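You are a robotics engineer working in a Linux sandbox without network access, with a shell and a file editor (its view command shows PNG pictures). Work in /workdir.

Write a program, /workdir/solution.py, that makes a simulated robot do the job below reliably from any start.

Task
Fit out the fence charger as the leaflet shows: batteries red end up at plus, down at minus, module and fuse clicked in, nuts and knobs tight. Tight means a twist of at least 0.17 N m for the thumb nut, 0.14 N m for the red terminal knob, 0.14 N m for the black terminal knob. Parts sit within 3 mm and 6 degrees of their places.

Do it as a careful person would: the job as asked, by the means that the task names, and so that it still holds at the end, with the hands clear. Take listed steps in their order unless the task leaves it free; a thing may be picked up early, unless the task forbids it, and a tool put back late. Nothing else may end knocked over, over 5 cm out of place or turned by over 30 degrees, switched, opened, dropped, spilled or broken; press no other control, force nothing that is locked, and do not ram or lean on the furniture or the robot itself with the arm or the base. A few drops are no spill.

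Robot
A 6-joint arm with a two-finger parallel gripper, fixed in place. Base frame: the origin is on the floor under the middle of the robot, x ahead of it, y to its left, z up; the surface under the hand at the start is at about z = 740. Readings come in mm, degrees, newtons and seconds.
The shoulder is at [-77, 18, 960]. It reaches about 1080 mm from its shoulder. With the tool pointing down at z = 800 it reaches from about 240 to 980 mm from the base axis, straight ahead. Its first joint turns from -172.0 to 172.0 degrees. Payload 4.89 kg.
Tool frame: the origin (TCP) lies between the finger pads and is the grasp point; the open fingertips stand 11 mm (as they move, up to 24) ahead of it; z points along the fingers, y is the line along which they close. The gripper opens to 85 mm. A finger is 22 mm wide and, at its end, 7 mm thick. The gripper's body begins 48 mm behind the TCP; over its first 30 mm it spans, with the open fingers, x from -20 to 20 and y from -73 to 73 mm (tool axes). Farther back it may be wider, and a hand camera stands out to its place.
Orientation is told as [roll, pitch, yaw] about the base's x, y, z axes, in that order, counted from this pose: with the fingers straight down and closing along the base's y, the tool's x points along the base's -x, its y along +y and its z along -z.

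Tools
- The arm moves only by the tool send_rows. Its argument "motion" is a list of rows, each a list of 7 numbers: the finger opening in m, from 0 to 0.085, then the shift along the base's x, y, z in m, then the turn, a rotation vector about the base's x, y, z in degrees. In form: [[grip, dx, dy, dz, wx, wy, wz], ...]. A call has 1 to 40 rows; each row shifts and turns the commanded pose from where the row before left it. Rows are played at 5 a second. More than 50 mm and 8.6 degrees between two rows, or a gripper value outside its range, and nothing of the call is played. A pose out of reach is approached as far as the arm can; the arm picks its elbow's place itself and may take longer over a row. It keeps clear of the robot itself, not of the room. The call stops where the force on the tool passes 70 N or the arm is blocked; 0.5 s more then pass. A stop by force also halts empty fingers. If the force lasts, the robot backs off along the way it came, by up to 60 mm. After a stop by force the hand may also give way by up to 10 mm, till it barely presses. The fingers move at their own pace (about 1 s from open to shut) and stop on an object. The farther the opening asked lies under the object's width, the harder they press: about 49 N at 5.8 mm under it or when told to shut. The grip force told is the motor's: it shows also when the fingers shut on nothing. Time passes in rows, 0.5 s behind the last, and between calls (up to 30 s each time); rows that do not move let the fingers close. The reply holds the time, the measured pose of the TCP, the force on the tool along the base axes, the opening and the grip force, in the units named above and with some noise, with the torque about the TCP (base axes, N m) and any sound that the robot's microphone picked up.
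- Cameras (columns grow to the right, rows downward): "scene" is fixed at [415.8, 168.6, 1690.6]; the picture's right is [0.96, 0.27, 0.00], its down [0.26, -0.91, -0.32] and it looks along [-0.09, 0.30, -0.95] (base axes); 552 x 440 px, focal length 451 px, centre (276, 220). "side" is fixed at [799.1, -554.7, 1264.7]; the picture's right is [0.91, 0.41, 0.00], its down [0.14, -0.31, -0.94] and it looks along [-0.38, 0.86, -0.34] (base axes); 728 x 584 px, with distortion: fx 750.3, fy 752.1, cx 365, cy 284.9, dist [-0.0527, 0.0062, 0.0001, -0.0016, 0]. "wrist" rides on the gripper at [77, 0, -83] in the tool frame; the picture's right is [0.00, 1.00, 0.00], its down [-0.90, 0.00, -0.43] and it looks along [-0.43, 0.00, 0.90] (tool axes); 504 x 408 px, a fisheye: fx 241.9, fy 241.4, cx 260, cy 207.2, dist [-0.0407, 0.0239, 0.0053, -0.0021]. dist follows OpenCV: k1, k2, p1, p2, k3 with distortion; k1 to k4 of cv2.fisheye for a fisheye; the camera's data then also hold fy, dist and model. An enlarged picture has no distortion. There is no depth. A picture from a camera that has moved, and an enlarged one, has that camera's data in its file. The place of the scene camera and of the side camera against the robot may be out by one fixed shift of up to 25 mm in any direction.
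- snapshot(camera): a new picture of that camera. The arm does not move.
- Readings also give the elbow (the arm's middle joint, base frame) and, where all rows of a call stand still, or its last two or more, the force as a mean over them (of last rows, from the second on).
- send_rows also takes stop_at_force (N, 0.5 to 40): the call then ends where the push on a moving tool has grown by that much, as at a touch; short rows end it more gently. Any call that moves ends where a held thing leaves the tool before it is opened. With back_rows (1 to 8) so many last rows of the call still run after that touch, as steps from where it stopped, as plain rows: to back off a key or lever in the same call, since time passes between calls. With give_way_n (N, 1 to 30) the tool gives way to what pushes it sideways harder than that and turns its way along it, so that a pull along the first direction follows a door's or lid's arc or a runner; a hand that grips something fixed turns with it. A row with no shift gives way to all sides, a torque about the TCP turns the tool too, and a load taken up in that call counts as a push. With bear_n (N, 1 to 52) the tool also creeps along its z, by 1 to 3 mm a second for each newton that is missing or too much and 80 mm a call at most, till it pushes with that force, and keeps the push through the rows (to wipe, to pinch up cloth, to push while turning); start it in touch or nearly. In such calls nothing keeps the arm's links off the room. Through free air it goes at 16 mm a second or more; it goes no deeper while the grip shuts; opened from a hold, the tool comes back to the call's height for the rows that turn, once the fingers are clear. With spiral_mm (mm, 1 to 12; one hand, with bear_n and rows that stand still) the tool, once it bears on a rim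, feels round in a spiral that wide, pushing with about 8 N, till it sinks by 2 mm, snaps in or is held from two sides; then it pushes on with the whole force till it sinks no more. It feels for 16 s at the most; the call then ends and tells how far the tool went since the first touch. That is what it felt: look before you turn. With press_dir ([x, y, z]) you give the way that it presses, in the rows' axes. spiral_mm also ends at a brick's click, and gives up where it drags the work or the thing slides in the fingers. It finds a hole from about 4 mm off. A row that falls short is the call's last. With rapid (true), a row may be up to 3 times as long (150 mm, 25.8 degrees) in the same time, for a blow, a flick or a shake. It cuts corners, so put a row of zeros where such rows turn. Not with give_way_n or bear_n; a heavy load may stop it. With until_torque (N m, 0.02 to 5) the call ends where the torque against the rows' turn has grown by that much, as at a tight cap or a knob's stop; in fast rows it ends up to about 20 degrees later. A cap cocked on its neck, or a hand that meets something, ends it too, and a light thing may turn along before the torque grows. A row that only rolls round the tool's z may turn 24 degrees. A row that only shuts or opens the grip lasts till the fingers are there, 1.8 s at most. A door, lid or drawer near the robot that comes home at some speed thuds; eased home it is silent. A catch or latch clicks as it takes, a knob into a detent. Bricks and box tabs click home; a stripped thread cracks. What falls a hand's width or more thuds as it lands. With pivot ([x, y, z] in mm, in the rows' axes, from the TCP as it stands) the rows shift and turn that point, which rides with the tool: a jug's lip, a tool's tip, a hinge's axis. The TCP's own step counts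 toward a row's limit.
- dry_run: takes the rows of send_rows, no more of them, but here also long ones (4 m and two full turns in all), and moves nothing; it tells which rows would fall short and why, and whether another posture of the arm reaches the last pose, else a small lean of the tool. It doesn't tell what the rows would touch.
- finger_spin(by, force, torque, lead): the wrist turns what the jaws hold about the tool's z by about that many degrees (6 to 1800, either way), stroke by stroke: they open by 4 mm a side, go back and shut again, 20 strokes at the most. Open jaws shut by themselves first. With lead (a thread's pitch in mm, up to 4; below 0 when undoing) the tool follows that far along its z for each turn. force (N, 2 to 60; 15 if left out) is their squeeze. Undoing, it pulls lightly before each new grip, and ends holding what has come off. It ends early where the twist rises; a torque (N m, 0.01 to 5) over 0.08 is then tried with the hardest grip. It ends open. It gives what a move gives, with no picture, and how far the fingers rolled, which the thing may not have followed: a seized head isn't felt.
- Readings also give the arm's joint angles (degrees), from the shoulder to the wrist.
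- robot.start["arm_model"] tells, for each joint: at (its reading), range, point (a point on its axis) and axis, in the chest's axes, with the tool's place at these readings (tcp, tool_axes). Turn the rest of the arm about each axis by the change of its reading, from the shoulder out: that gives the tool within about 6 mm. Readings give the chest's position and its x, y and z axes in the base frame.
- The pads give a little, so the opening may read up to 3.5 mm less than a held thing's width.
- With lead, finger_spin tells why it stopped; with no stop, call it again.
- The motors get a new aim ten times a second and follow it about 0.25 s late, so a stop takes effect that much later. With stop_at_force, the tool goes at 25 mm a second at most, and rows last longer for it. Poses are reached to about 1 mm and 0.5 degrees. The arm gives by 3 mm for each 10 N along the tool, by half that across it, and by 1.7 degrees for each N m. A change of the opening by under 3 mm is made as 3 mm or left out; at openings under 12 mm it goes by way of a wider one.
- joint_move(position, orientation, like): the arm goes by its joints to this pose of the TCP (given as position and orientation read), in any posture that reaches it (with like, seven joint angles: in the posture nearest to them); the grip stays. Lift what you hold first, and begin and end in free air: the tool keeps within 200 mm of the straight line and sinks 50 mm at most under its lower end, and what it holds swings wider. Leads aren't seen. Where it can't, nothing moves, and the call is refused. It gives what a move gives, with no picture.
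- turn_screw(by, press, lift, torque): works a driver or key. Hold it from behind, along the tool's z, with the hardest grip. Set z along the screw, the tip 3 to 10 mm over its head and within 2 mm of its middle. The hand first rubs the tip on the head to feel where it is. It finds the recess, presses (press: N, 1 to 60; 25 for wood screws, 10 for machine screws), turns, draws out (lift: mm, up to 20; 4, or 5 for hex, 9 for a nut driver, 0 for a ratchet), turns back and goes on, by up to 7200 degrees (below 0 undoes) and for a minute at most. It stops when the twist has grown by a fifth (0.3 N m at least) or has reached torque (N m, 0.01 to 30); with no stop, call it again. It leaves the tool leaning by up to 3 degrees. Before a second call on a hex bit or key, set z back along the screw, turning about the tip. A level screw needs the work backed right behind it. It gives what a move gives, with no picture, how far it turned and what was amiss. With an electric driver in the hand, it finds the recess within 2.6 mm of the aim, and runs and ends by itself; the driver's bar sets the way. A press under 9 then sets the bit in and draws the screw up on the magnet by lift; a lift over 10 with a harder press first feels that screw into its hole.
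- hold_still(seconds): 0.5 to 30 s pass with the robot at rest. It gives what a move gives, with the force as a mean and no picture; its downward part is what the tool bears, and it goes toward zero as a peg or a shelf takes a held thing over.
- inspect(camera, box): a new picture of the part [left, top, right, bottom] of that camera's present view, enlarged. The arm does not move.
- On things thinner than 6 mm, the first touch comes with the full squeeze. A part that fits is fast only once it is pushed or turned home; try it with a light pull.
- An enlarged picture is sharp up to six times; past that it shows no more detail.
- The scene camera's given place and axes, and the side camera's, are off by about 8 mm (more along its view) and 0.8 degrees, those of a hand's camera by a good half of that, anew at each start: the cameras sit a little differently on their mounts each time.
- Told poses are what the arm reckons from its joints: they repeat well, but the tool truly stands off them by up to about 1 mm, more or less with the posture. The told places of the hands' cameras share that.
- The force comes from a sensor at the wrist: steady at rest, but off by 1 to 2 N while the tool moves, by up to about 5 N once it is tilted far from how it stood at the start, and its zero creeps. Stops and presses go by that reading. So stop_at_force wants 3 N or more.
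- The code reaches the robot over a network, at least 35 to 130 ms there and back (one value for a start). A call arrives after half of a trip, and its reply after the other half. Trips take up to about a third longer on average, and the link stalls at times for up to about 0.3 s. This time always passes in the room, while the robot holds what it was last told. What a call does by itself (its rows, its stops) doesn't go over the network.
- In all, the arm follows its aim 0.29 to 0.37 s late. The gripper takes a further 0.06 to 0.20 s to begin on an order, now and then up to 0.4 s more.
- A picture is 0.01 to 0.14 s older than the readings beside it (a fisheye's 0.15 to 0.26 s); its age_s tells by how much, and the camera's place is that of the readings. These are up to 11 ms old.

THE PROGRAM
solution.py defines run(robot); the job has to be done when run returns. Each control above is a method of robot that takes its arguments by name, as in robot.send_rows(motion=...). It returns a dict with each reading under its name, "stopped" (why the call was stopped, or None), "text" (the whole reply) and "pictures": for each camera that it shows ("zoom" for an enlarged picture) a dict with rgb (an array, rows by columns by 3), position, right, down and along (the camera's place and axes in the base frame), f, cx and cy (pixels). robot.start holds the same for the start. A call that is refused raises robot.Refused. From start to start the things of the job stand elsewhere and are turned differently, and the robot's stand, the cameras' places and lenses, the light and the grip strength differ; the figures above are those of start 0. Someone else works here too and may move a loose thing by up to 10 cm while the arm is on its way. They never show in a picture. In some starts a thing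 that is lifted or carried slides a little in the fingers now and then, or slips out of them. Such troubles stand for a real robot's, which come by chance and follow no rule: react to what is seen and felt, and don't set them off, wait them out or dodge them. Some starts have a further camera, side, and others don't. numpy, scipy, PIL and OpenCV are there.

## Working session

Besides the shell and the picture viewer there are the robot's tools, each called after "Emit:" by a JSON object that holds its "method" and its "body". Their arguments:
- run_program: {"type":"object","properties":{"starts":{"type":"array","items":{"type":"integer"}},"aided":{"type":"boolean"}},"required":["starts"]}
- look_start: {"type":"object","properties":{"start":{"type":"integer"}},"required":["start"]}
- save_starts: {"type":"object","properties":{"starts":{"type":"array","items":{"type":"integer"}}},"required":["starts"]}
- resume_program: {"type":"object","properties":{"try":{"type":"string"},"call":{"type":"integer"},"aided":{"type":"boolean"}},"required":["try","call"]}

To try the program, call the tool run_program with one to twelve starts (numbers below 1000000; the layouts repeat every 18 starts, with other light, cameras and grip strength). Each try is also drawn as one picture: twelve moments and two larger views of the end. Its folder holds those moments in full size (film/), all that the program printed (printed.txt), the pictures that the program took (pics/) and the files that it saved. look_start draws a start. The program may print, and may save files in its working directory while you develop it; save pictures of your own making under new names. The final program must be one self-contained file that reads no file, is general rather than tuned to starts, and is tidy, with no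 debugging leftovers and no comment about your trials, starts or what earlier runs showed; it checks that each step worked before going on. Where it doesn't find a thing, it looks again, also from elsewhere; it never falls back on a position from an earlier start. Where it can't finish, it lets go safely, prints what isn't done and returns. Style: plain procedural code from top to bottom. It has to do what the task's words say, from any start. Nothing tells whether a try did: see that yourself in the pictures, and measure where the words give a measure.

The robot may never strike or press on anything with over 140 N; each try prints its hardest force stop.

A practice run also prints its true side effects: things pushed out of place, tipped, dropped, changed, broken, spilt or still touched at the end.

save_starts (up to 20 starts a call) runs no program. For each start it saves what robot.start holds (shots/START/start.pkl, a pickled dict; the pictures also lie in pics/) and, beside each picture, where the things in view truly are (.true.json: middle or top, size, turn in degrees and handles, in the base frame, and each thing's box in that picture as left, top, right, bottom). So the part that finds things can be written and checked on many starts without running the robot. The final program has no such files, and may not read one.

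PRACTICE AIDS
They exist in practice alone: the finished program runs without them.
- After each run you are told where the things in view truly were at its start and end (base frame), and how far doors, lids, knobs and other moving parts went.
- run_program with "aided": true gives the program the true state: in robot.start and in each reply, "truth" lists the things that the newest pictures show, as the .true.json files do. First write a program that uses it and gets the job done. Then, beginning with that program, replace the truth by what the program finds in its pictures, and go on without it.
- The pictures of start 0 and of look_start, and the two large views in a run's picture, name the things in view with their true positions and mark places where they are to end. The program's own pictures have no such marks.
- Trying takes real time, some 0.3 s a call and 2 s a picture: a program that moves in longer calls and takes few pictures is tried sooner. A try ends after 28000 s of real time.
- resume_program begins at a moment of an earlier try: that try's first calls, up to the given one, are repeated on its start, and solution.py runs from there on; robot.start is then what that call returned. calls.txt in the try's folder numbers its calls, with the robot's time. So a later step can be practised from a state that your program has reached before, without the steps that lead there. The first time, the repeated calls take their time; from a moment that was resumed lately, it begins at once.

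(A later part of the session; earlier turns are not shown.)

View /workdir/v/scene0.png

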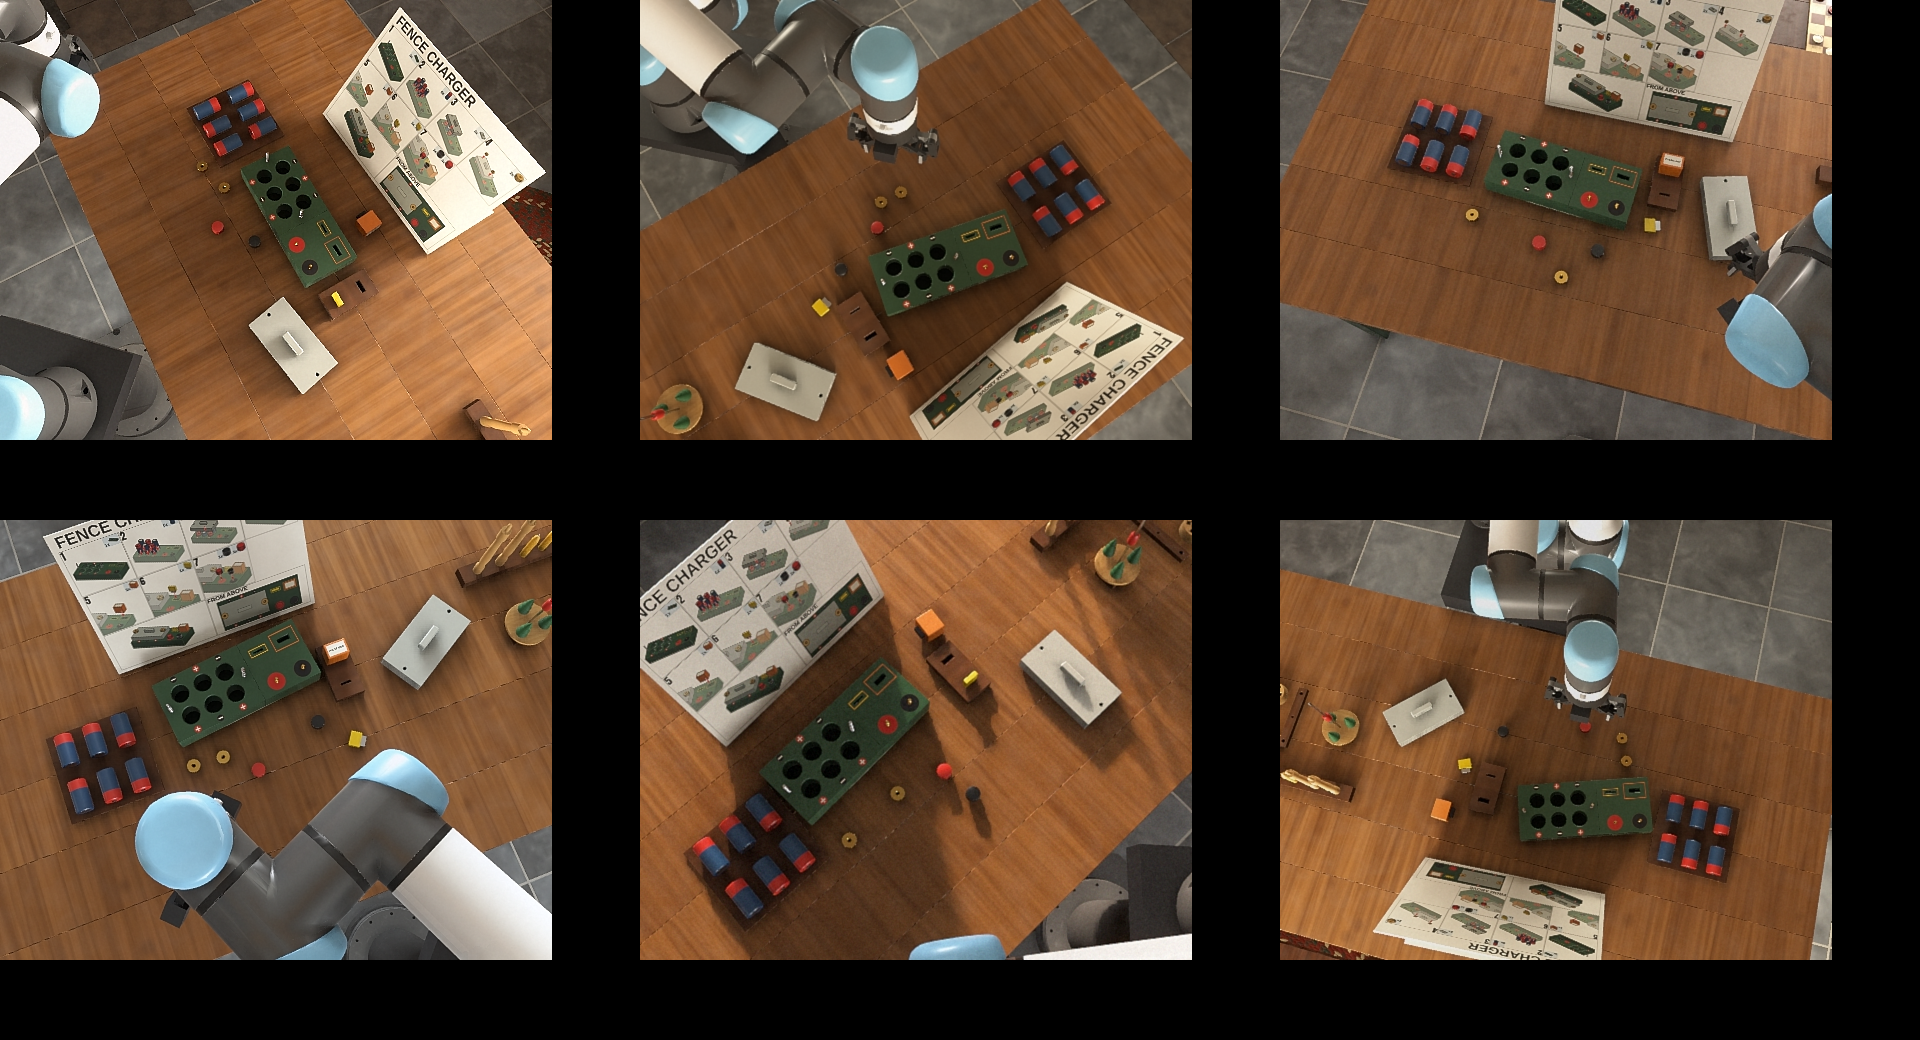

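View /workdir/v/scene1.png

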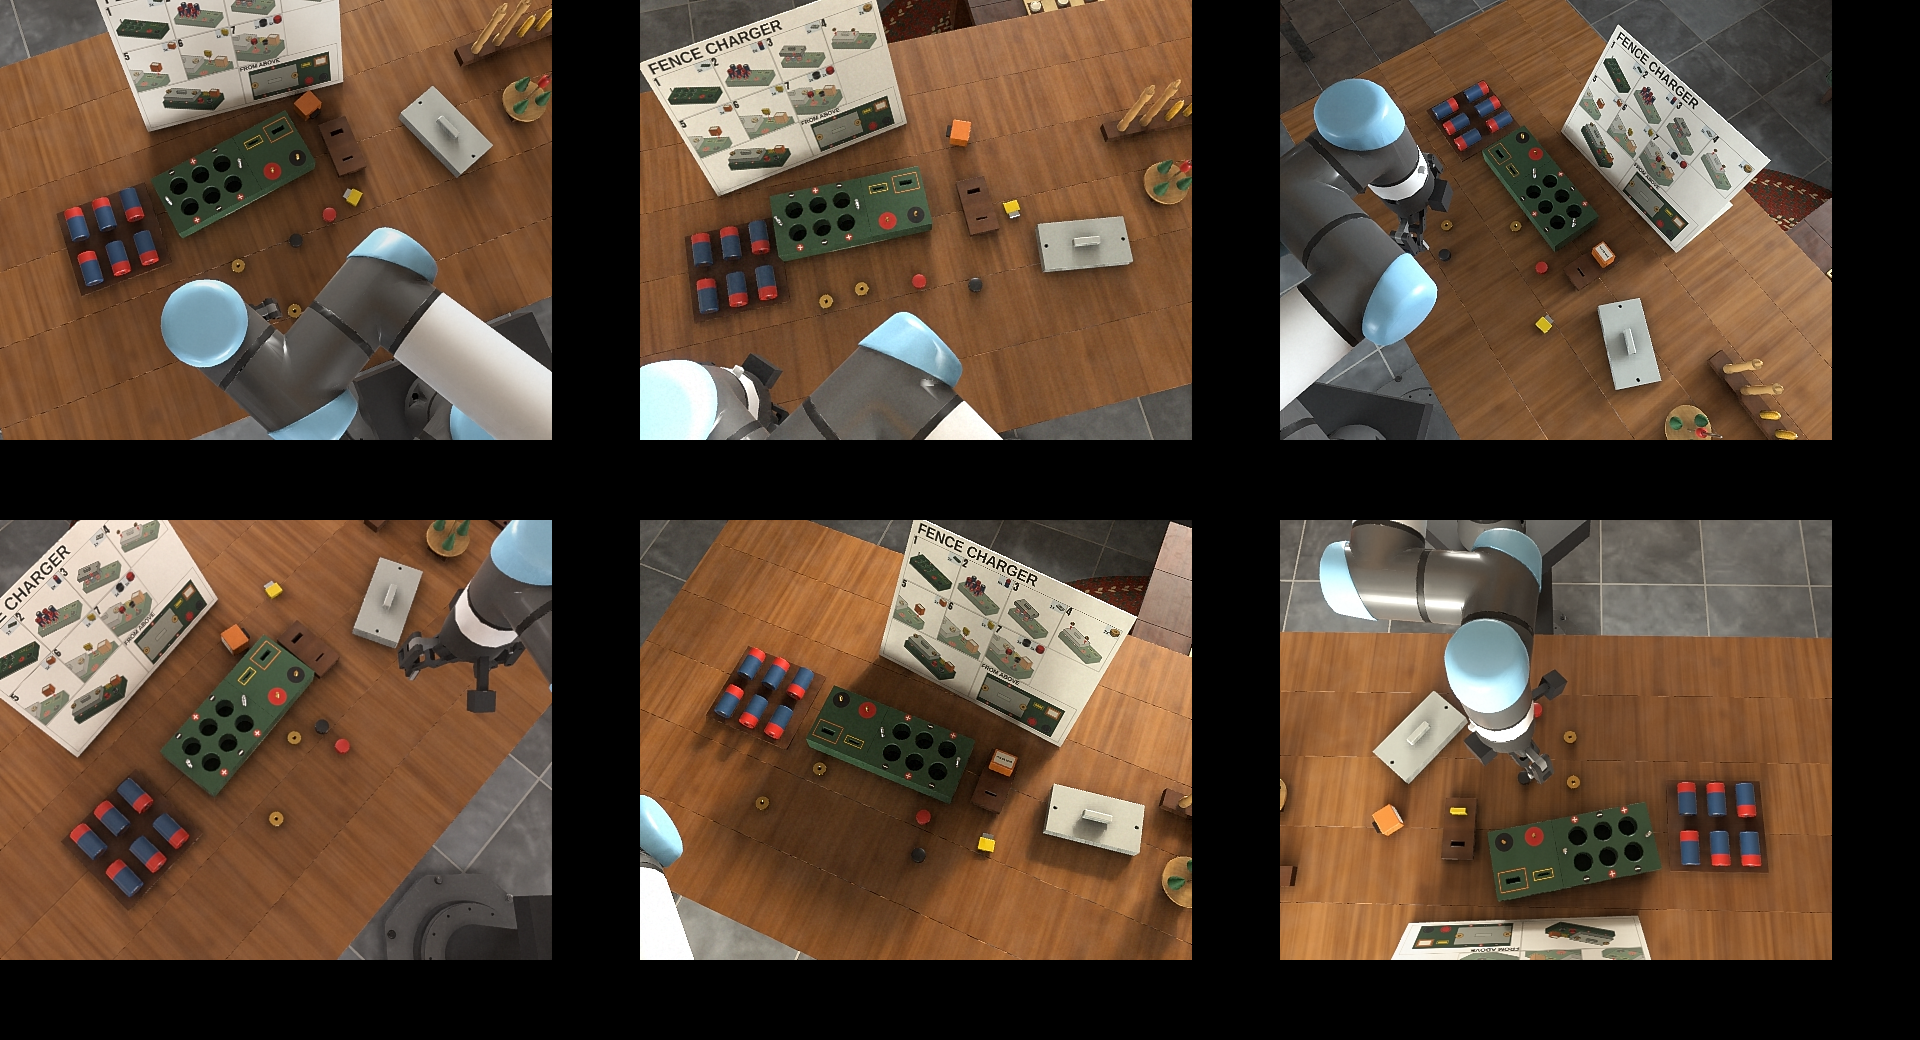

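View /workdir/v/scene2.png

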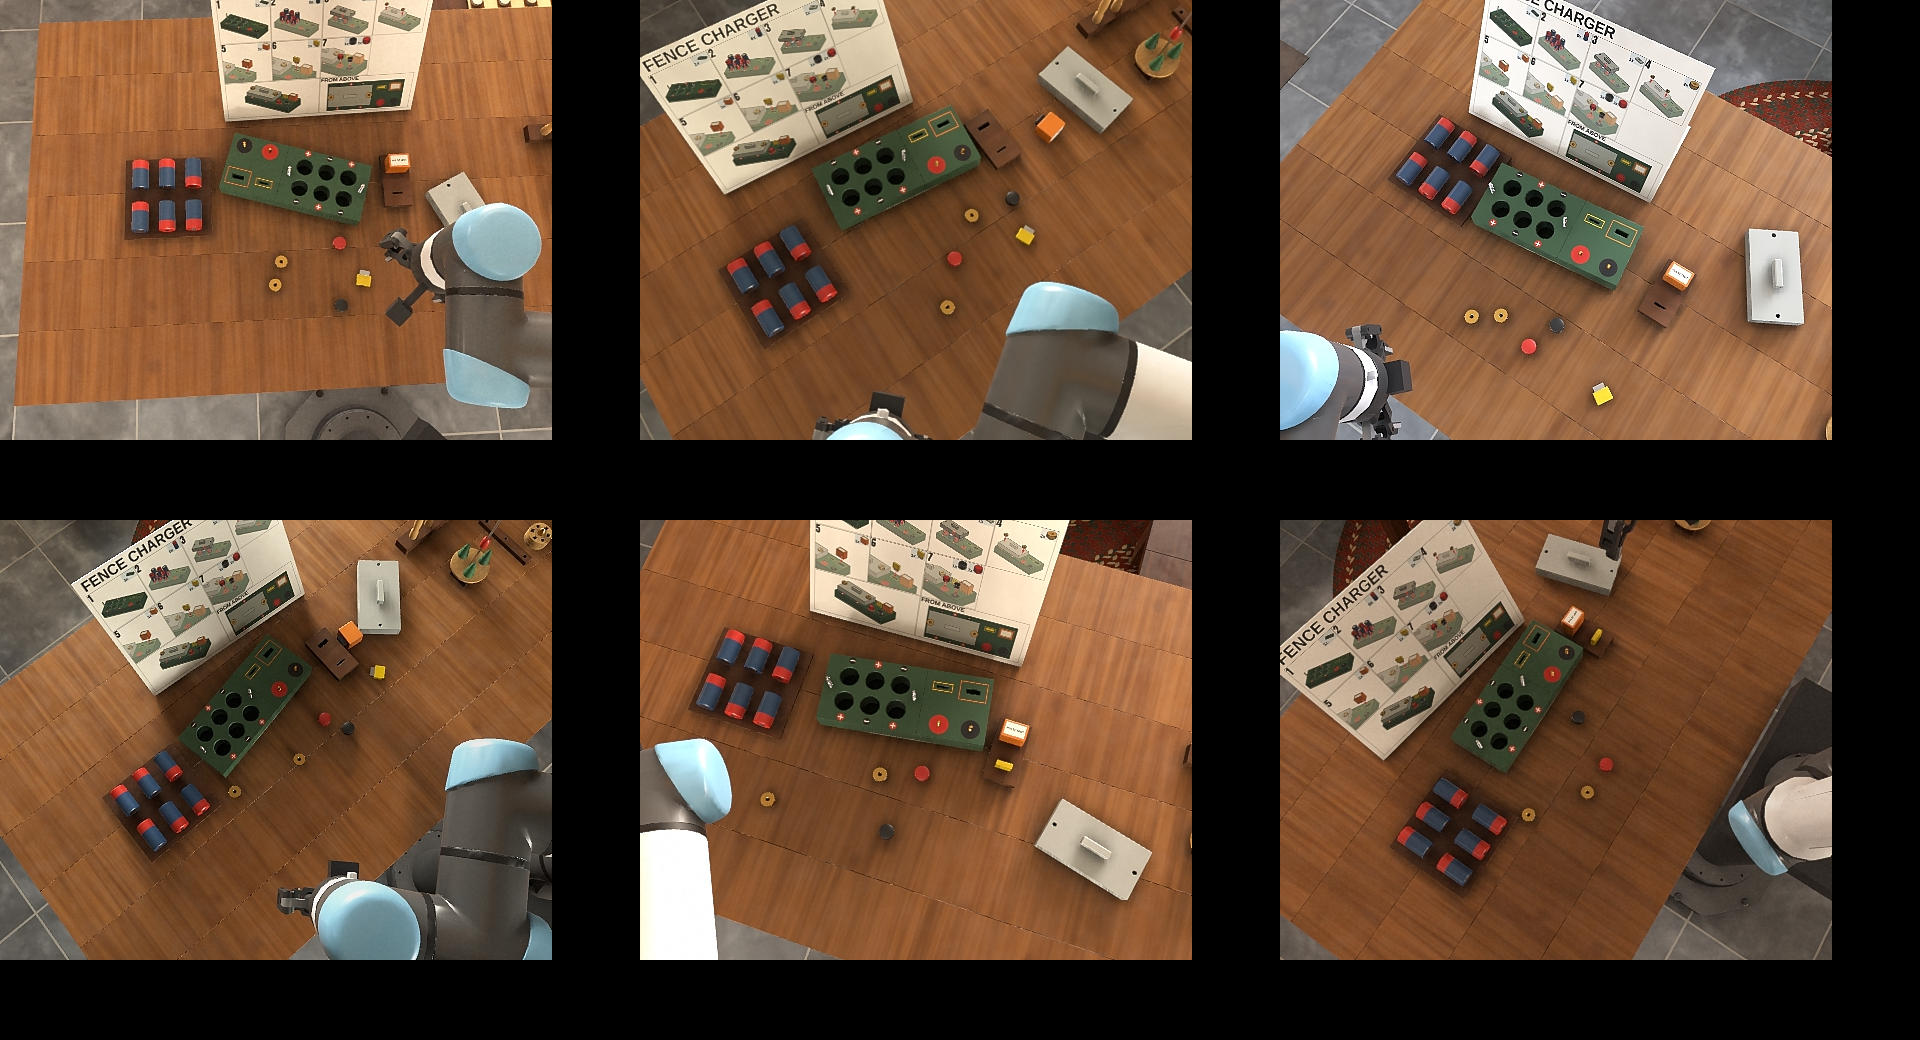

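```bash
cd /workdir; cat > solution.py <<'EOF'
import numpy as np, os, sys
def run(robot):
    print(os.getcwd(), sys.version)
    r = robot.inspect(camera="scene", box=[315, 0, 552, 260])
    print(r["text"]); print({k:(v if k!='rgb' else v.shape) for k,v in r["pictures"]["zoom"].items()})
    r = robot.inspect(camera="side", box=[450, 150, 700, 400])
    r = robot.inspect(camera="side", box=[490, 160, 600, 260])
    r = robot.inspect(camera="side", box=[570, 180, 690, 290])
    r = robot.inspect(camera="side", box=[460, 220, 580, 320])
    r = robot.inspect(camera="side", box=[500, 280, 620, 380])
    r = robot.inspect(camera="side", box=[280, 260, 520, 460])
    r = robot.inspect(camera="scene", box=[235, 140, 395, 330])
    r = robot.inspect(camera="scene", box=[180, 70, 290, 200])
    r = robot.inspect(camera="wrist", box=[150, 150, 400, 400])
    print(r["text"]); print({k:(v if k!='rgb' else v.shape) for k,v in r["pictures"]["zoom"].items()})
    r = robot.send_rows(motion=[[0.085,0.04,0,0,0,0,0]]*7)
    print(r["text"], r.keys(), r["pictures"].keys())
    print(robot.start["truth"])
    print(r.get("truth"))
    r = robot.snapshot(camera="wrist")
    print(r["text"])
    r = robot.dry_run(motion=[[0.085,0.8,0,0,0,0,0]])
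    print(r)
EOF
```

```text
(no output)
```

Emit:
{"method": "run_program", "body": {"starts": [0], "aided": true}}

```text
start 0: the program ran to its end; ended at 4 s after 13 calls; force stops 0; side effects: none; picture: runs/002_start0/film.png
truly, at the start (base frame, mm): fence charger case middle [393.0, 506.0, 785.0], turned -46.0 degrees; battery middle [114.0, 713.0, 762.0], turned -45.0 degrees; battery middle [153.0, 672.0, 762.0], turned -45.0 degrees; battery middle [192.0, 633.0, 762.0], turned -45.0 degrees; battery middle [179.0, 778.0, 762.0], turned -45.0 degrees; battery middle [219.0, 738.0, 762.0], turned -45.0 degrees; battery middle [257.0, 698.0, 762.0], turned -45.0 degrees; battery cover middle [456.0, 234.0, 761.0], turned 145.0 degrees; thumb nut middle [149.0, 567.0, 747.0], turned -100.0 degrees; thumb nut middle [215.0, 529.0, 747.0], turned -35.0 degrees; red terminal knob middle [231.0, 434.0, 751.0], turned 68.0 degrees; black terminal knob middle [319.0, 424.0, 751.0], turned 8.0 degrees; pulse module middle [548.0, 535.0, 755.0], turned 50.0 degrees; blade fuse middle [523.0, 346.0, 762.0], turned -45.0 degrees
truly, at the end (base frame, mm): fence charger case middle [393.0, 506.0, 785.0], turned -46.0 degrees; battery middle [114.0, 713.0, 762.0], turned -45.0 degrees; battery middle [153.0, 672.0, 762.0], turned -45.0 degrees; battery middle [192.0, 633.0, 762.0], turned -45.0 degrees; battery middle [179.0, 778.0, 762.0], turned -45.0 degrees; battery middle [219.0, 738.0, 762.0], turned -45.0 degrees; battery middle [257.0, 698.0, 762.0], turned -45.0 degrees; battery cover middle [456.0, 234.0, 761.0], turned 145.0 degrees; thumb nut middle [149.0, 567.0, 747.0], turned -100.0 degrees; thumb nut middle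 [215.0, 529.0, 747.0], turned -35.0 degrees; red terminal knob middle [231.0, 434.0, 751.0], turned 68.0 degrees; black terminal knob middle [319.0, 424.0, 751.0], turned 8.0 degrees; pulse module middle [548.0, 535.0, 755.0], turned 50.0 degrees; blade fuse middle [523.0, 346.0, 762.0], turned -45.0 degrees; leaflet middle [607.0, 714.0, 873.0], turned -43.0 degrees
en
{'stopped': None, 'text': 'would fall short: row 1 (row 1: joint 3 at its end (1 is at the shoulder); short by 312.0 mm and 0.0 degrees; no clear posture reaches the last pose from here)', 'would fall short': 'row 1 (row 1: joint 3 at its end (1 is at the shoulder); short by 312.0 mm and 0.0 degrees; no clear posture reaches the last pose from here)', 'truth': [{'name': 'fence charger case', 'centre': [393.0, 506.0, 785.0], 'size': [300.0, 124.0, 90.0], 'yaw': -46.0, 'tilt': 0, 'foot_top_z': [740.0, 830.0]}, {'name': 'battery', 'centre': [114.0, 713.0, 762.0], 'size': [33.0, 33.0, 62.0], 'yaw': -45.0, 'tilt': 90, 'foot_top_z': [745.0, 780.0]}, {'name': 'battery', 'centre': [153.0, 672.0, 762.0], 'size': [33.0, 33.0, 62.0], 'yaw': -45.0, 'tilt': 90, 'foot_top_z': [745.0, 780.0]}, {'name': 'battery', 'centre': [192.0, 633.0, 762.0], 'size': [33.0, 33.0, 62.0], 'yaw': -45.0, 'tilt': 90, 'foot_top_z': [745.0, 780.0]}, {'name': 'battery', 'centre': [179.0, 778.0, 762.0], 'size': [33.0, 33.0, 62.0], 'yaw': -45.0, 'tilt': 90, 'foot_top_z': [745.0, 780.0]}, {'name': 'battery', 'centre': [219.0, 738.0, 762.0], 'size': [33.0, 33.0, 62.0], 'yaw': -45.0, 'tilt': 90, 'foot_top_z': [745.0, 780.0]}, {'name': 'battery', 'centre': [257.0, 698.0, 762.0], 'size': [33.0, 33.0, 62.0], 'yaw': -45.0, 'tilt': 90, 'foot_top_z': [745.0, 780.0]}, {'name': 'battery cover', 'centre': [456.0, 234.0, 761.0], 'size': [172.0, 92.0, 43.0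], 'yaw': 145.0, 'tilt': 0, 'foot_top_z': [740.0, 783.0]}, {'name': 'thumb nut', 'centre': [149.0, 567.0, 747.0], 'size': [24.0, 24.0, 14.0], 'yaw': -100.0, 'tilt': 0, 'foot_top_z': [740.0, 754.0]}, {'name': 'thumb nut', 'centre': [215.0, 529.0, 747.0], 'size': [24.0, 24.0, 14.0], 'yaw': -35.0, 'tilt': 0, 'foot_top_z': [740.0, 754.0]}, {'name': 'red terminal knob', 'centre': [231.0, 434.0, 751.0], 'size': [25.0, 25.0, 22.0], 'yaw': 68.0, 'tilt': 0, 'foot_top_z': [740.0, 762.0]}, {'name': 'black terminal knob', 'centre': [319.0, 424.0, 751.0], 'size': [25.0, 25.0, 22.0], 'yaw': 8.0, 'tilt': 0, 'foot_top_z': [740.0, 762.0]}, {'name': 'pulse module', 'centre': [548.0, 535.0, 755.0], 'size': [44.0, 30.0, 48.0], 'yaw': 50.0, 'tilt': 90, 'foot_top_z': [740.0, 770.0]}, {'name': 'blade fuse', 'centre': [523.0, 346.0, 762.0], 'size': [29.0, 9.0, 32.0], 'yaw': -45.0, 'tilt': 0, 'foot_top_z': [746.0, 778.0]}, {'name': 'leaflet', 'centre': [607.0, 714.0, 873.0], 'size': [420.0, 193.0, 265.0], 'yaw': -43.0, 'tilt': 0, 'foot_top_z': [740.0, 1005.0]}], 'pictures': {}}
```

```bash
cd /workdir; ls -R runs/002_start0 | head -70; cut -c1-700 runs/002_start0/printed.txt; cat runs/002_start0/calls.txt
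```

```text
runs/002_start0:
calls.txt
film
film.png
pics
printed.txt
solution.py

runs/002_start0/film:
00_0s.png
01_0s.png
02_0s.png
03_0s.png
04_0s.png
05_0s.png
06_4s.png
07_4s.png
08_4s.png
09_4s.png
10_4s.png
11_4s.png

runs/002_start0/pics:
000_scene.json
000_scene.png
000_side.json
000_side.png
000_wrist.json
000_wrist.png
001_zoom.json
001_zoom.png
002_zoom.json
002_zoom.png
003_zoom.json
003_zoom.png
004_zoom.json
004_zoom.png
005_zoom.json
005_zoom.png
006_zoom.json
006_zoom.png
007_zoom.json
007_zoom.png
008_zoom.json
008_zoom.png
009_zoom.json
009_zoom.png
010_zoom.json
010_zoom.png
012_wrist.json
012_wrist.png
/workdir/runs/002_start0 3.13.15 (main, Aug  5 2026, 12:25:43) [GCC 15.3.0]
1.69 times; it has an f, cx and cy of its own
{'position': array([ 415.8,  168.6, 1690.6]), 'right': array([0.9615, 0.2749, 0.    ]), 'down': array([ 0.2608, -0.9122, -0.316 ]), 'along': array([-0.0869,  0.3038, -0.9488]), 'f': 763.4, 'cx': 84.9, 'cy': 372.3, 'age_s': 0.073, 'rgb': (440, 552, 3)}
1.32 times; it has an f, cx and cy of its own
{'position': array([ -84.1,  502.7, 1126.6]), 'right': array([9.e-04, 1.e+00, 1.e-04]), 'down': array([ 9.026e-01, -9.000e-04,  4.305e-01]), 'along': array([ 4.305e-01, -3.000e-04, -9.026e-01]), 'f': 318.6, 'cx': 212.6, 'cy': 95.2, 'age_s': 0.176, 'rgb': (504, 504, 3)}
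clock: 3.7
position: [272.5, 501.7, 1044.1]
orientation: [0.0, 0.2, 0.0]
wrist_force: [0.4, 0.2, 0.2]
wrist_torque: [-0.05, 0.05, 0.0]
finger_gap: 85.3
grip_force: 0.2
joint angles: [52.7, 6.5, 0.0, 97.6, 104.0, 89.9, 52.8]
elbow: [83.9, 43.0, 1382.0]
joints allow a turn about the tool's z of: [120.0, -220.0]
chest position: [-0.1, -0.0, 960.2]
chest axes: [[1.0, -0.0001, 0.0], [0.0001, 1.0, 0.0], [0.0, 0.0, 1.0]] dict_keys(['stopped', 'text', 'clock', 'position', 'orientation', 'wrist_force', 'wrist_torque', 'finger_gap', 'grip_force', 'joint angles', 'elbow', "joints allow a turn about the tool's z of", 'chest position', 'chest axes', 'truth', 'pictures']) dict_keys([])
[{'name': 'fence charger case', 'centre': [393.0, 506.0, 785.0], 'size': [300.0, 124.0, 90.0], 'yaw': -46.0, 'tilt': 0, 'foot_top_z': [740.0, 830.0]}, {'name': 'battery', 'centre': [114.0, 713.0, 762.0], 'size': [33.0, 33.0, 62.0], 'yaw': -45.0, 'tilt': 90, 'foot_top_z': [745.0, 780.0]}, {'name': 'battery', 'centre': [153.0, 672.0, 762.0], 'size': [33.0, 33.0, 62.0], 'yaw': -45.0, 'tilt': 90, 'foot_top_z': [745.0, 780.0]}, {'name': 'battery', 'centre': [192.0, 633.0, 762.0], 'size': [33.0, 33.0, 62.0], 'yaw': -45.0, 'tilt': 90, 'foot_top_z': [745.0, 780.0]}, {'name': 'battery', 'centre': [179.0, 778.0, 762.0], 'size': [33.0, 33.0, 62.0], 'yaw': -45.0, 'tilt': 90, 'foot_top_z': [745.0, 780.0]
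[{'name': 'fence charger case', 'centre': [393.0, 506.0, 785.0], 'size': [300.0, 124.0, 90.0], 'yaw': -46.0, 'tilt': 0, 'foot_top_z': [740.0, 830.0]}, {'name': 'battery', 'centre': [114.0, 713.0, 762.0], 'size': [33.0, 33.0, 62.0], 'yaw': -45.0, 'tilt': 90, 'foot_top_z': [745.0, 780.0]}, {'name': 'battery', 'centre': [153.0, 672.0, 762.0], 'size': [33.0, 33.0, 62.0], 'yaw': -45.0, 'tilt': 90, 'foot_top_z': [745.0, 780.0]}, {'name': 'battery', 'centre': [192.0, 633.0, 762.0], 'size': [33.0, 33.0, 62.0], 'yaw': -45.0, 'tilt': 90, 'foot_top_z': [745.0, 780.0]}, {'name': 'battery', 'centre': [179.0, 778.0, 762.0], 'size': [33.0, 33.0, 62.0], 'yaw': -45.0, 'tilt': 90, 'foot_top_z': [745.0, 780.0]
taken
{'stopped': None, 'text': 'would fall short: row 1 (row 1: joint 3 at its end (1 is at the shoulder); short by 312.0 mm and 0.0 degrees; no clear posture reaches the last pose from here)', 'would fall short': 'row 1 (row 1: joint 3 at its end (1 is at the shoulder); short by 312.0 mm and 0.0 degrees; no clear posture reaches the last pose from here)', 'truth': [{'name': 'fence charger case', 'centre': [393.0, 506.0, 785.0], 'size': [300.0, 124.0, 90.0], 'yaw': -46.0, 'tilt': 0, 'foot_top_z': [740.0, 830.0]}, {'name': 'battery', 'centre': [114.0, 713.0, 762.0], 'size': [33.0, 33.0, 62.0], 'yaw': -45.0, 'tilt': 90, 'foot_top_z': [745.0, 780.0]}, {'name': 'battery', 'centre': [153.0, 672.0, 762
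1 0.1 s inspect
2 0.3 s inspect
3 0.4 s inspect
4 0.6 s inspect
5 0.7 s inspect
6 0.9 s inspect
7 1.0 s inspect
8 1.2 s inspect
9 1.3 s inspect
10 1.5 s inspect
11 3.7 s send_rows
12 3.9 s snapshot
13 4.0 s dry_run
```

```bash
cd /workdir; cat > mont.py <<'EOF'
import sys
from PIL import Image, ImageDraw
def mont(files,out,cols=3,w=640,h=None):
    ims=[Image.open(f).convert('RGB') for f in files]
    h=h or int(max(im.height*w/im.width for im in ims))
    rows=(len(ims)+cols-1)//cols
    M=Image.new('RGB',(cols*w,rows*h))
    for k,im in enumerate(ims):
        s=min(w/im.width,h/im.height)
        im=im.resize((int(im.width*s),int(im.height*s)),Image.LANCZOS)
        ImageDraw.Draw(im).text((3,3),files[k].split('/')[-1],fill=(255,255,0))
        M.paste(im,((k%cols)*w,(k//cols)*h))
    M.save(out)
if __name__=='__main__':
    mont(sys.argv[4:],sys.argv[1],int(sys.argv[2]),int(sys.argv[3]))
EOF
P=runs/002_start0/pics; python3 mont.py v/a.png 2 800 $P/003_zoom.png $P/004_zoom.png $P/005_zoom.png $P/006_zoom.png; python3 mont.py v/b.png 2 800 $P/007_zoom.png $P/008_zoom.png $P/009_zoom.png $P/012_wrist.png
```

```text
(no output)
```

View /workdir/v/a.png

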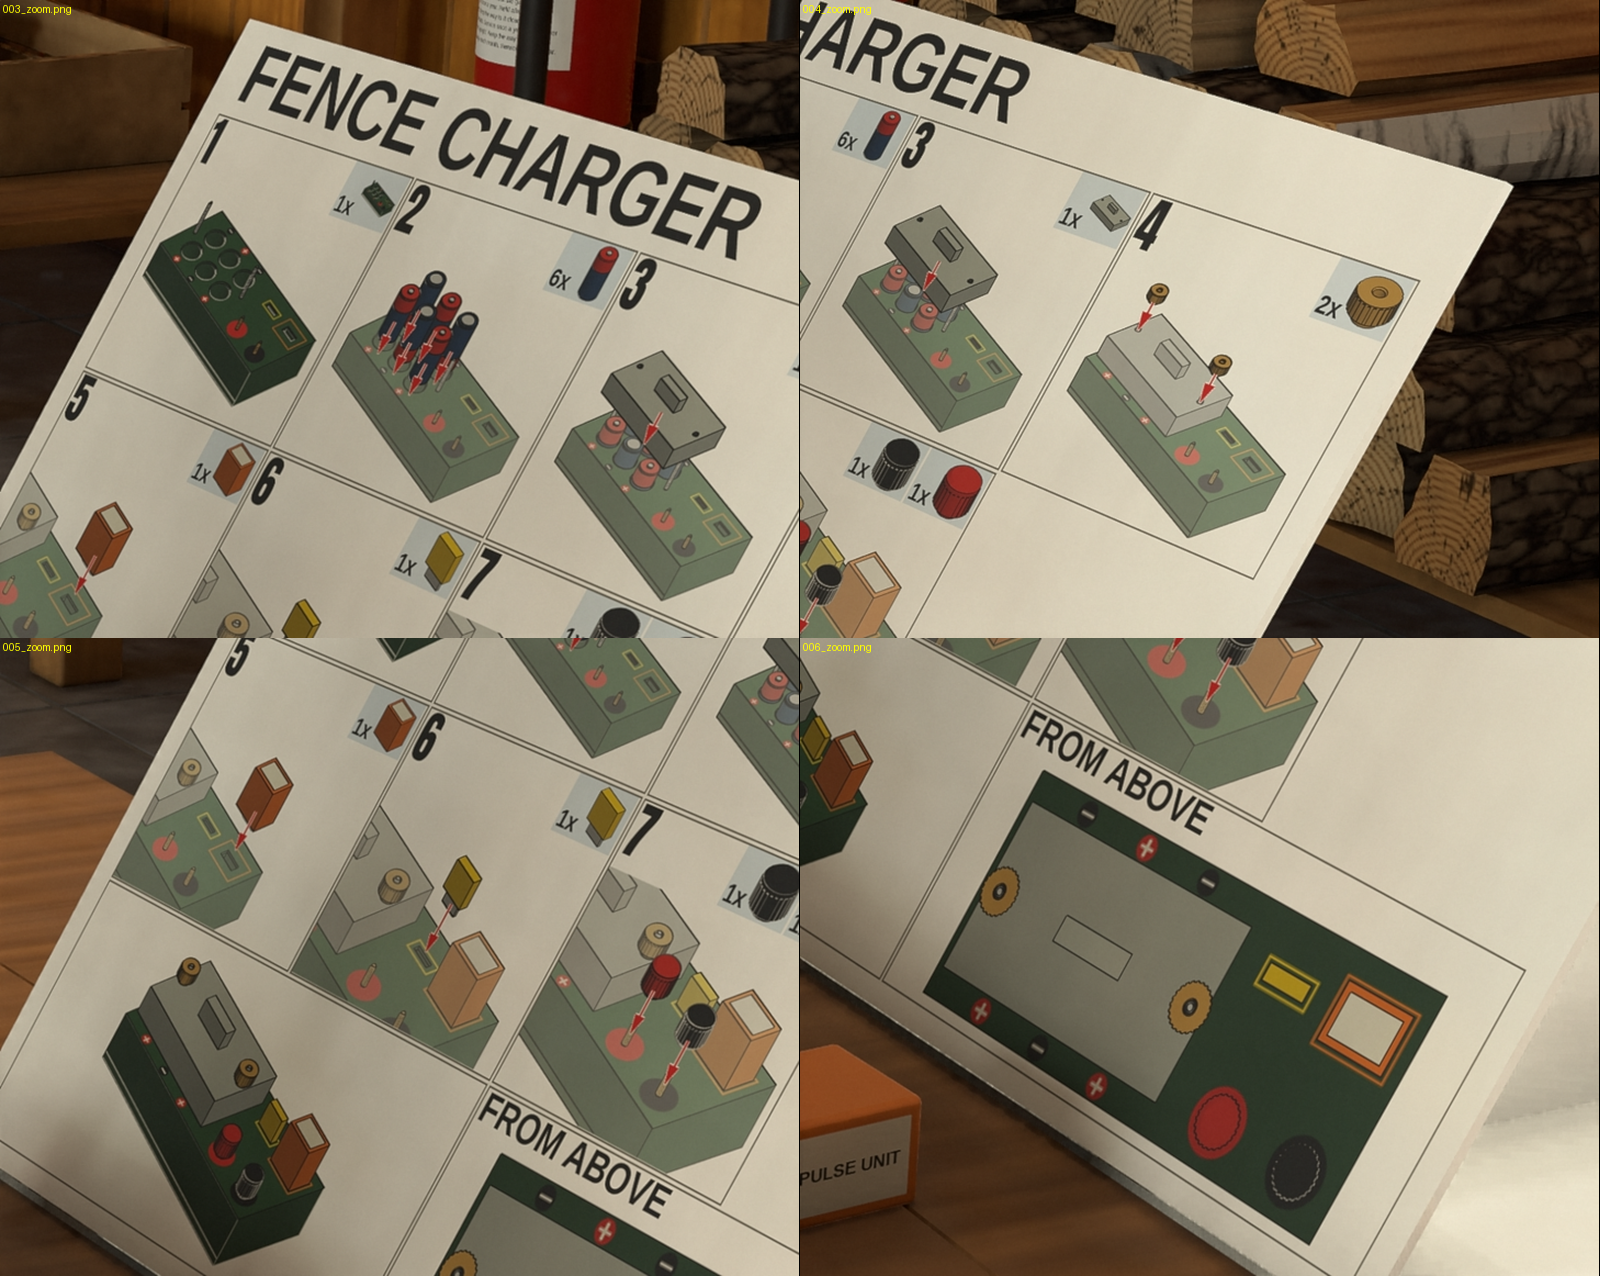

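View /workdir/v/b.png

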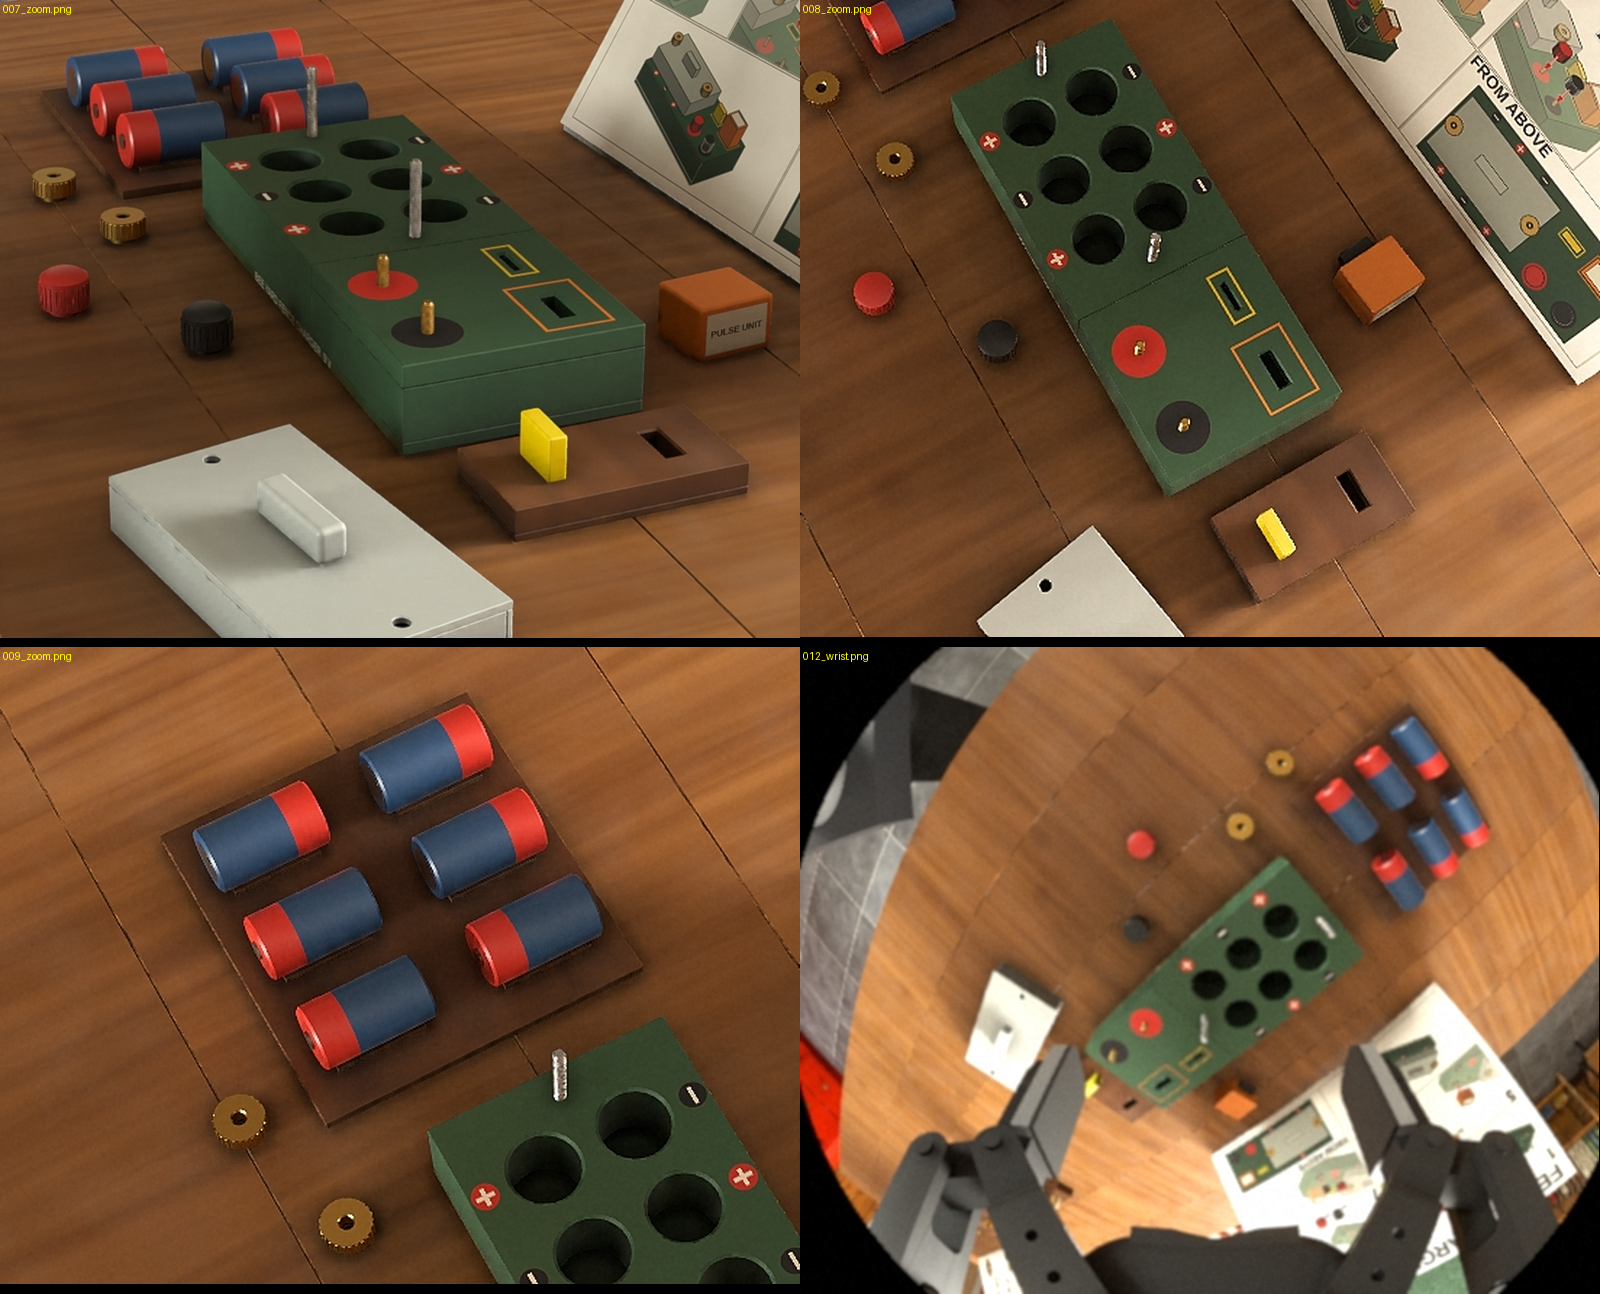

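```bash
cd /workdir; cat > lib0.py <<'EOF'
import numpy as np, pickle, cv2
from scipy.spatial.transform import Rotation as Rot
R0 = np.diag([-1., 1., -1.])
S = {}
LOG = []
def rz(a): return Rot.from_euler('z', a, degrees=True).as_matrix()
def ry(a): return Rot.from_euler('y', a, degrees=True).as_matrix()
def rx(a): return Rot.from_euler('x', a, degrees=True).as_matrix()
def tool(yaw, tilt=0.): return rz(yaw) @ ry(-tilt) @ R0   # tilt>0: fingers point away, camera low
def note(r):
    if 'position' in r:
        S['p'] = np.array(r['position'], float)
        S['R'] = Rot.from_euler('xyz', r['orientation'], degrees=True).as_matrix() @ R0
        S['r'] = r
    return r
def init(robot):
    S['robot'] = robot; note(robot.start); S['grip'] = min(85., robot.start['finger_gap'])
def rows(m, **k): return note(S['robot'].send_rows(motion=[[float(x) for x in r] for r in m], **k))
def goto(p, R=None, grip=None, step=40., turn=8., hold=0, **k):
    if grip is not None: S['grip'] = grip
    R = S['R'] if R is None else R
    d = np.array(p, float) - S['p']; w = Rot.from_matrix(R @ S['R'].T).as_rotvec(degrees=True)
    n = int(max(1, np.ceil(np.linalg.norm(d)/step), np.ceil(np.linalg.norm(w)/turn)))
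    m = [[S['grip']/1000, *(d/n/1000), *(w/n)]]*n + [[S['grip']/1000,0,0,0,0,0,0]]*hold
    while m:
        r = rows(m[:40], **k); m = m[40:]
        if r['stopped']: break
    return r
def brief(r, tag=''):
    print(tag, 't', r['clock'], 'p', r['position'], 'o', r['orientation'], 'F', r['wrist_force'], 'T', r['wrist_torque'], 'gap', r['finger_gap'], r['grip_force'], 'stop', r['stopped'],
      {k:v for k,v in r.items() if k not in ('stopped','text','clock','position','orientation','wrist_force','wrist_torque','finger_gap','grip_force','joint angles','elbow',"joints allow a turn about the tool's z of",'chest position','chest axes','truth','pictures')} or '')
def keep(pic, tag):
    LOG.append(dict(tag=tag, pic=pic, p=S['p'].copy(), R=S['R'].copy(), gap=S['r']['finger_gap'], q=S['r']['joint angles']))
    pickle.dump(LOG, open('log.pkl','wb')); return pic
def snap(cam, tag=''): return keep(S['robot'].snapshot(camera=cam)['pictures'][cam], tag)
def zoom(cam, box, tag=''): return keep(S['robot'].inspect(camera=cam, box=[int(round(b)) for b in box])['pictures']['zoom'], tag)
def project(pic, P):
    d = np.atleast_2d(P) - pic['position']
    c = d @ np.array([pic['right'], pic['down'], pic['along']]).T
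    if pic.get('model') == 'fisheye':
        r = np.hypot(c[:,0], c[:,1]); t = np.arctan2(r, c[:,2]); k = pic['dist']
        s = t*(1+k[0]*t**2+k[1]*t**4+k[2]*t**6+k[3]*t**8)/np.maximum(r,1e-9)
        return np.c_[pic['f']*c[:,0]*s+pic['cx'], pic['fy']*c[:,1]*s+pic['cy']]
    return np.c_[pic['f']*c[:,0]/c[:,2]+pic['cx'], pic['f']*c[:,1]/c[:,2]+pic['cy']]
def wrist_now(start):
    w = dict(start['pictures']['wrist']); Rs = Rot.from_euler('xyz', start['orientation'], degrees=True).as_matrix() @ R0
    T = S['R'] @ Rs.T
    w['position'] = S['p'] + T @ (w['position'] - np.array(start['position']))
    for k in ('right','down','along'): w[k] = T @ w[k]
    return w
def zoom_at(cam, base, P, half, tag=''):
    u = project(base, P)[0]
    return zoom(cam, [u[0]-half, u[1]-half, u[0]+half, u[1]+half], tag)
def truth(name): return [t for t in S['r']['truth'] if t['name']==name]
EOF
cat > solution.py <<'EOF'
import sys; sys.path.insert(0,'/workdir')
from lib0 import *
def run(robot):
    init(robot)
    T = {t['name']:t for t in robot.start['truth']}
    c = np.array(T['fence charger case']['centre']); cy = T['fence charger case']['yaw']
    def view(target, yaw, tilt, dist, half, tag):
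        R = tool(yaw, tilt)
        cam = R @ np.array([77,0,-83.]); al = R @ np.array([-.4305,0,.9026])
        r = goto(np.array(target) - al*dist - cam, R, hold=2); brief(r, tag)
        return zoom_at('wrist', wrist_now(robot.start), target, half, tag)
    for yaw, tilt, dist in [(45,-25,300),(45,0,300),(0,-10,300),(-45,-10,300),(-80,-10,330),(90,-10,300),(135,-10,300),(170,-10,330),(45,-25,400)]:
        view(c, yaw, tilt, dist, 125, 'case')
    e = rz(cy)
    view(c+e@[100,0,0], 45, -25, 200, 80, 'sockets')
    view(c+e@[-60,0,0], 45, -25, 200, 100, 'bores')
    view(c+e@[100,0,0], 45, 10, 200, 80, 'sockets')
    view(c+e@[-60,0,0], 45, 10, 220, 100, 'bores')
    snap('wrist','w')
    for n in ['pulse module','blade fuse','battery cover','black terminal knob','thumb nut','battery']:
        h = 110 if n=='battery cover' else 42
        view(T[n]['centre'], 45, -20, 230, h, n)
        view(T[n]['centre'], -30, 5, 220, h, n)
    for g in (85,60,40,20,0):
        brief(goto(S['p'], grip=g, hold=5)); snap('wrist','grip')
    zoom('wrist',[200,230,320,350],'grip')
EOF
```

```text
(no output)
```

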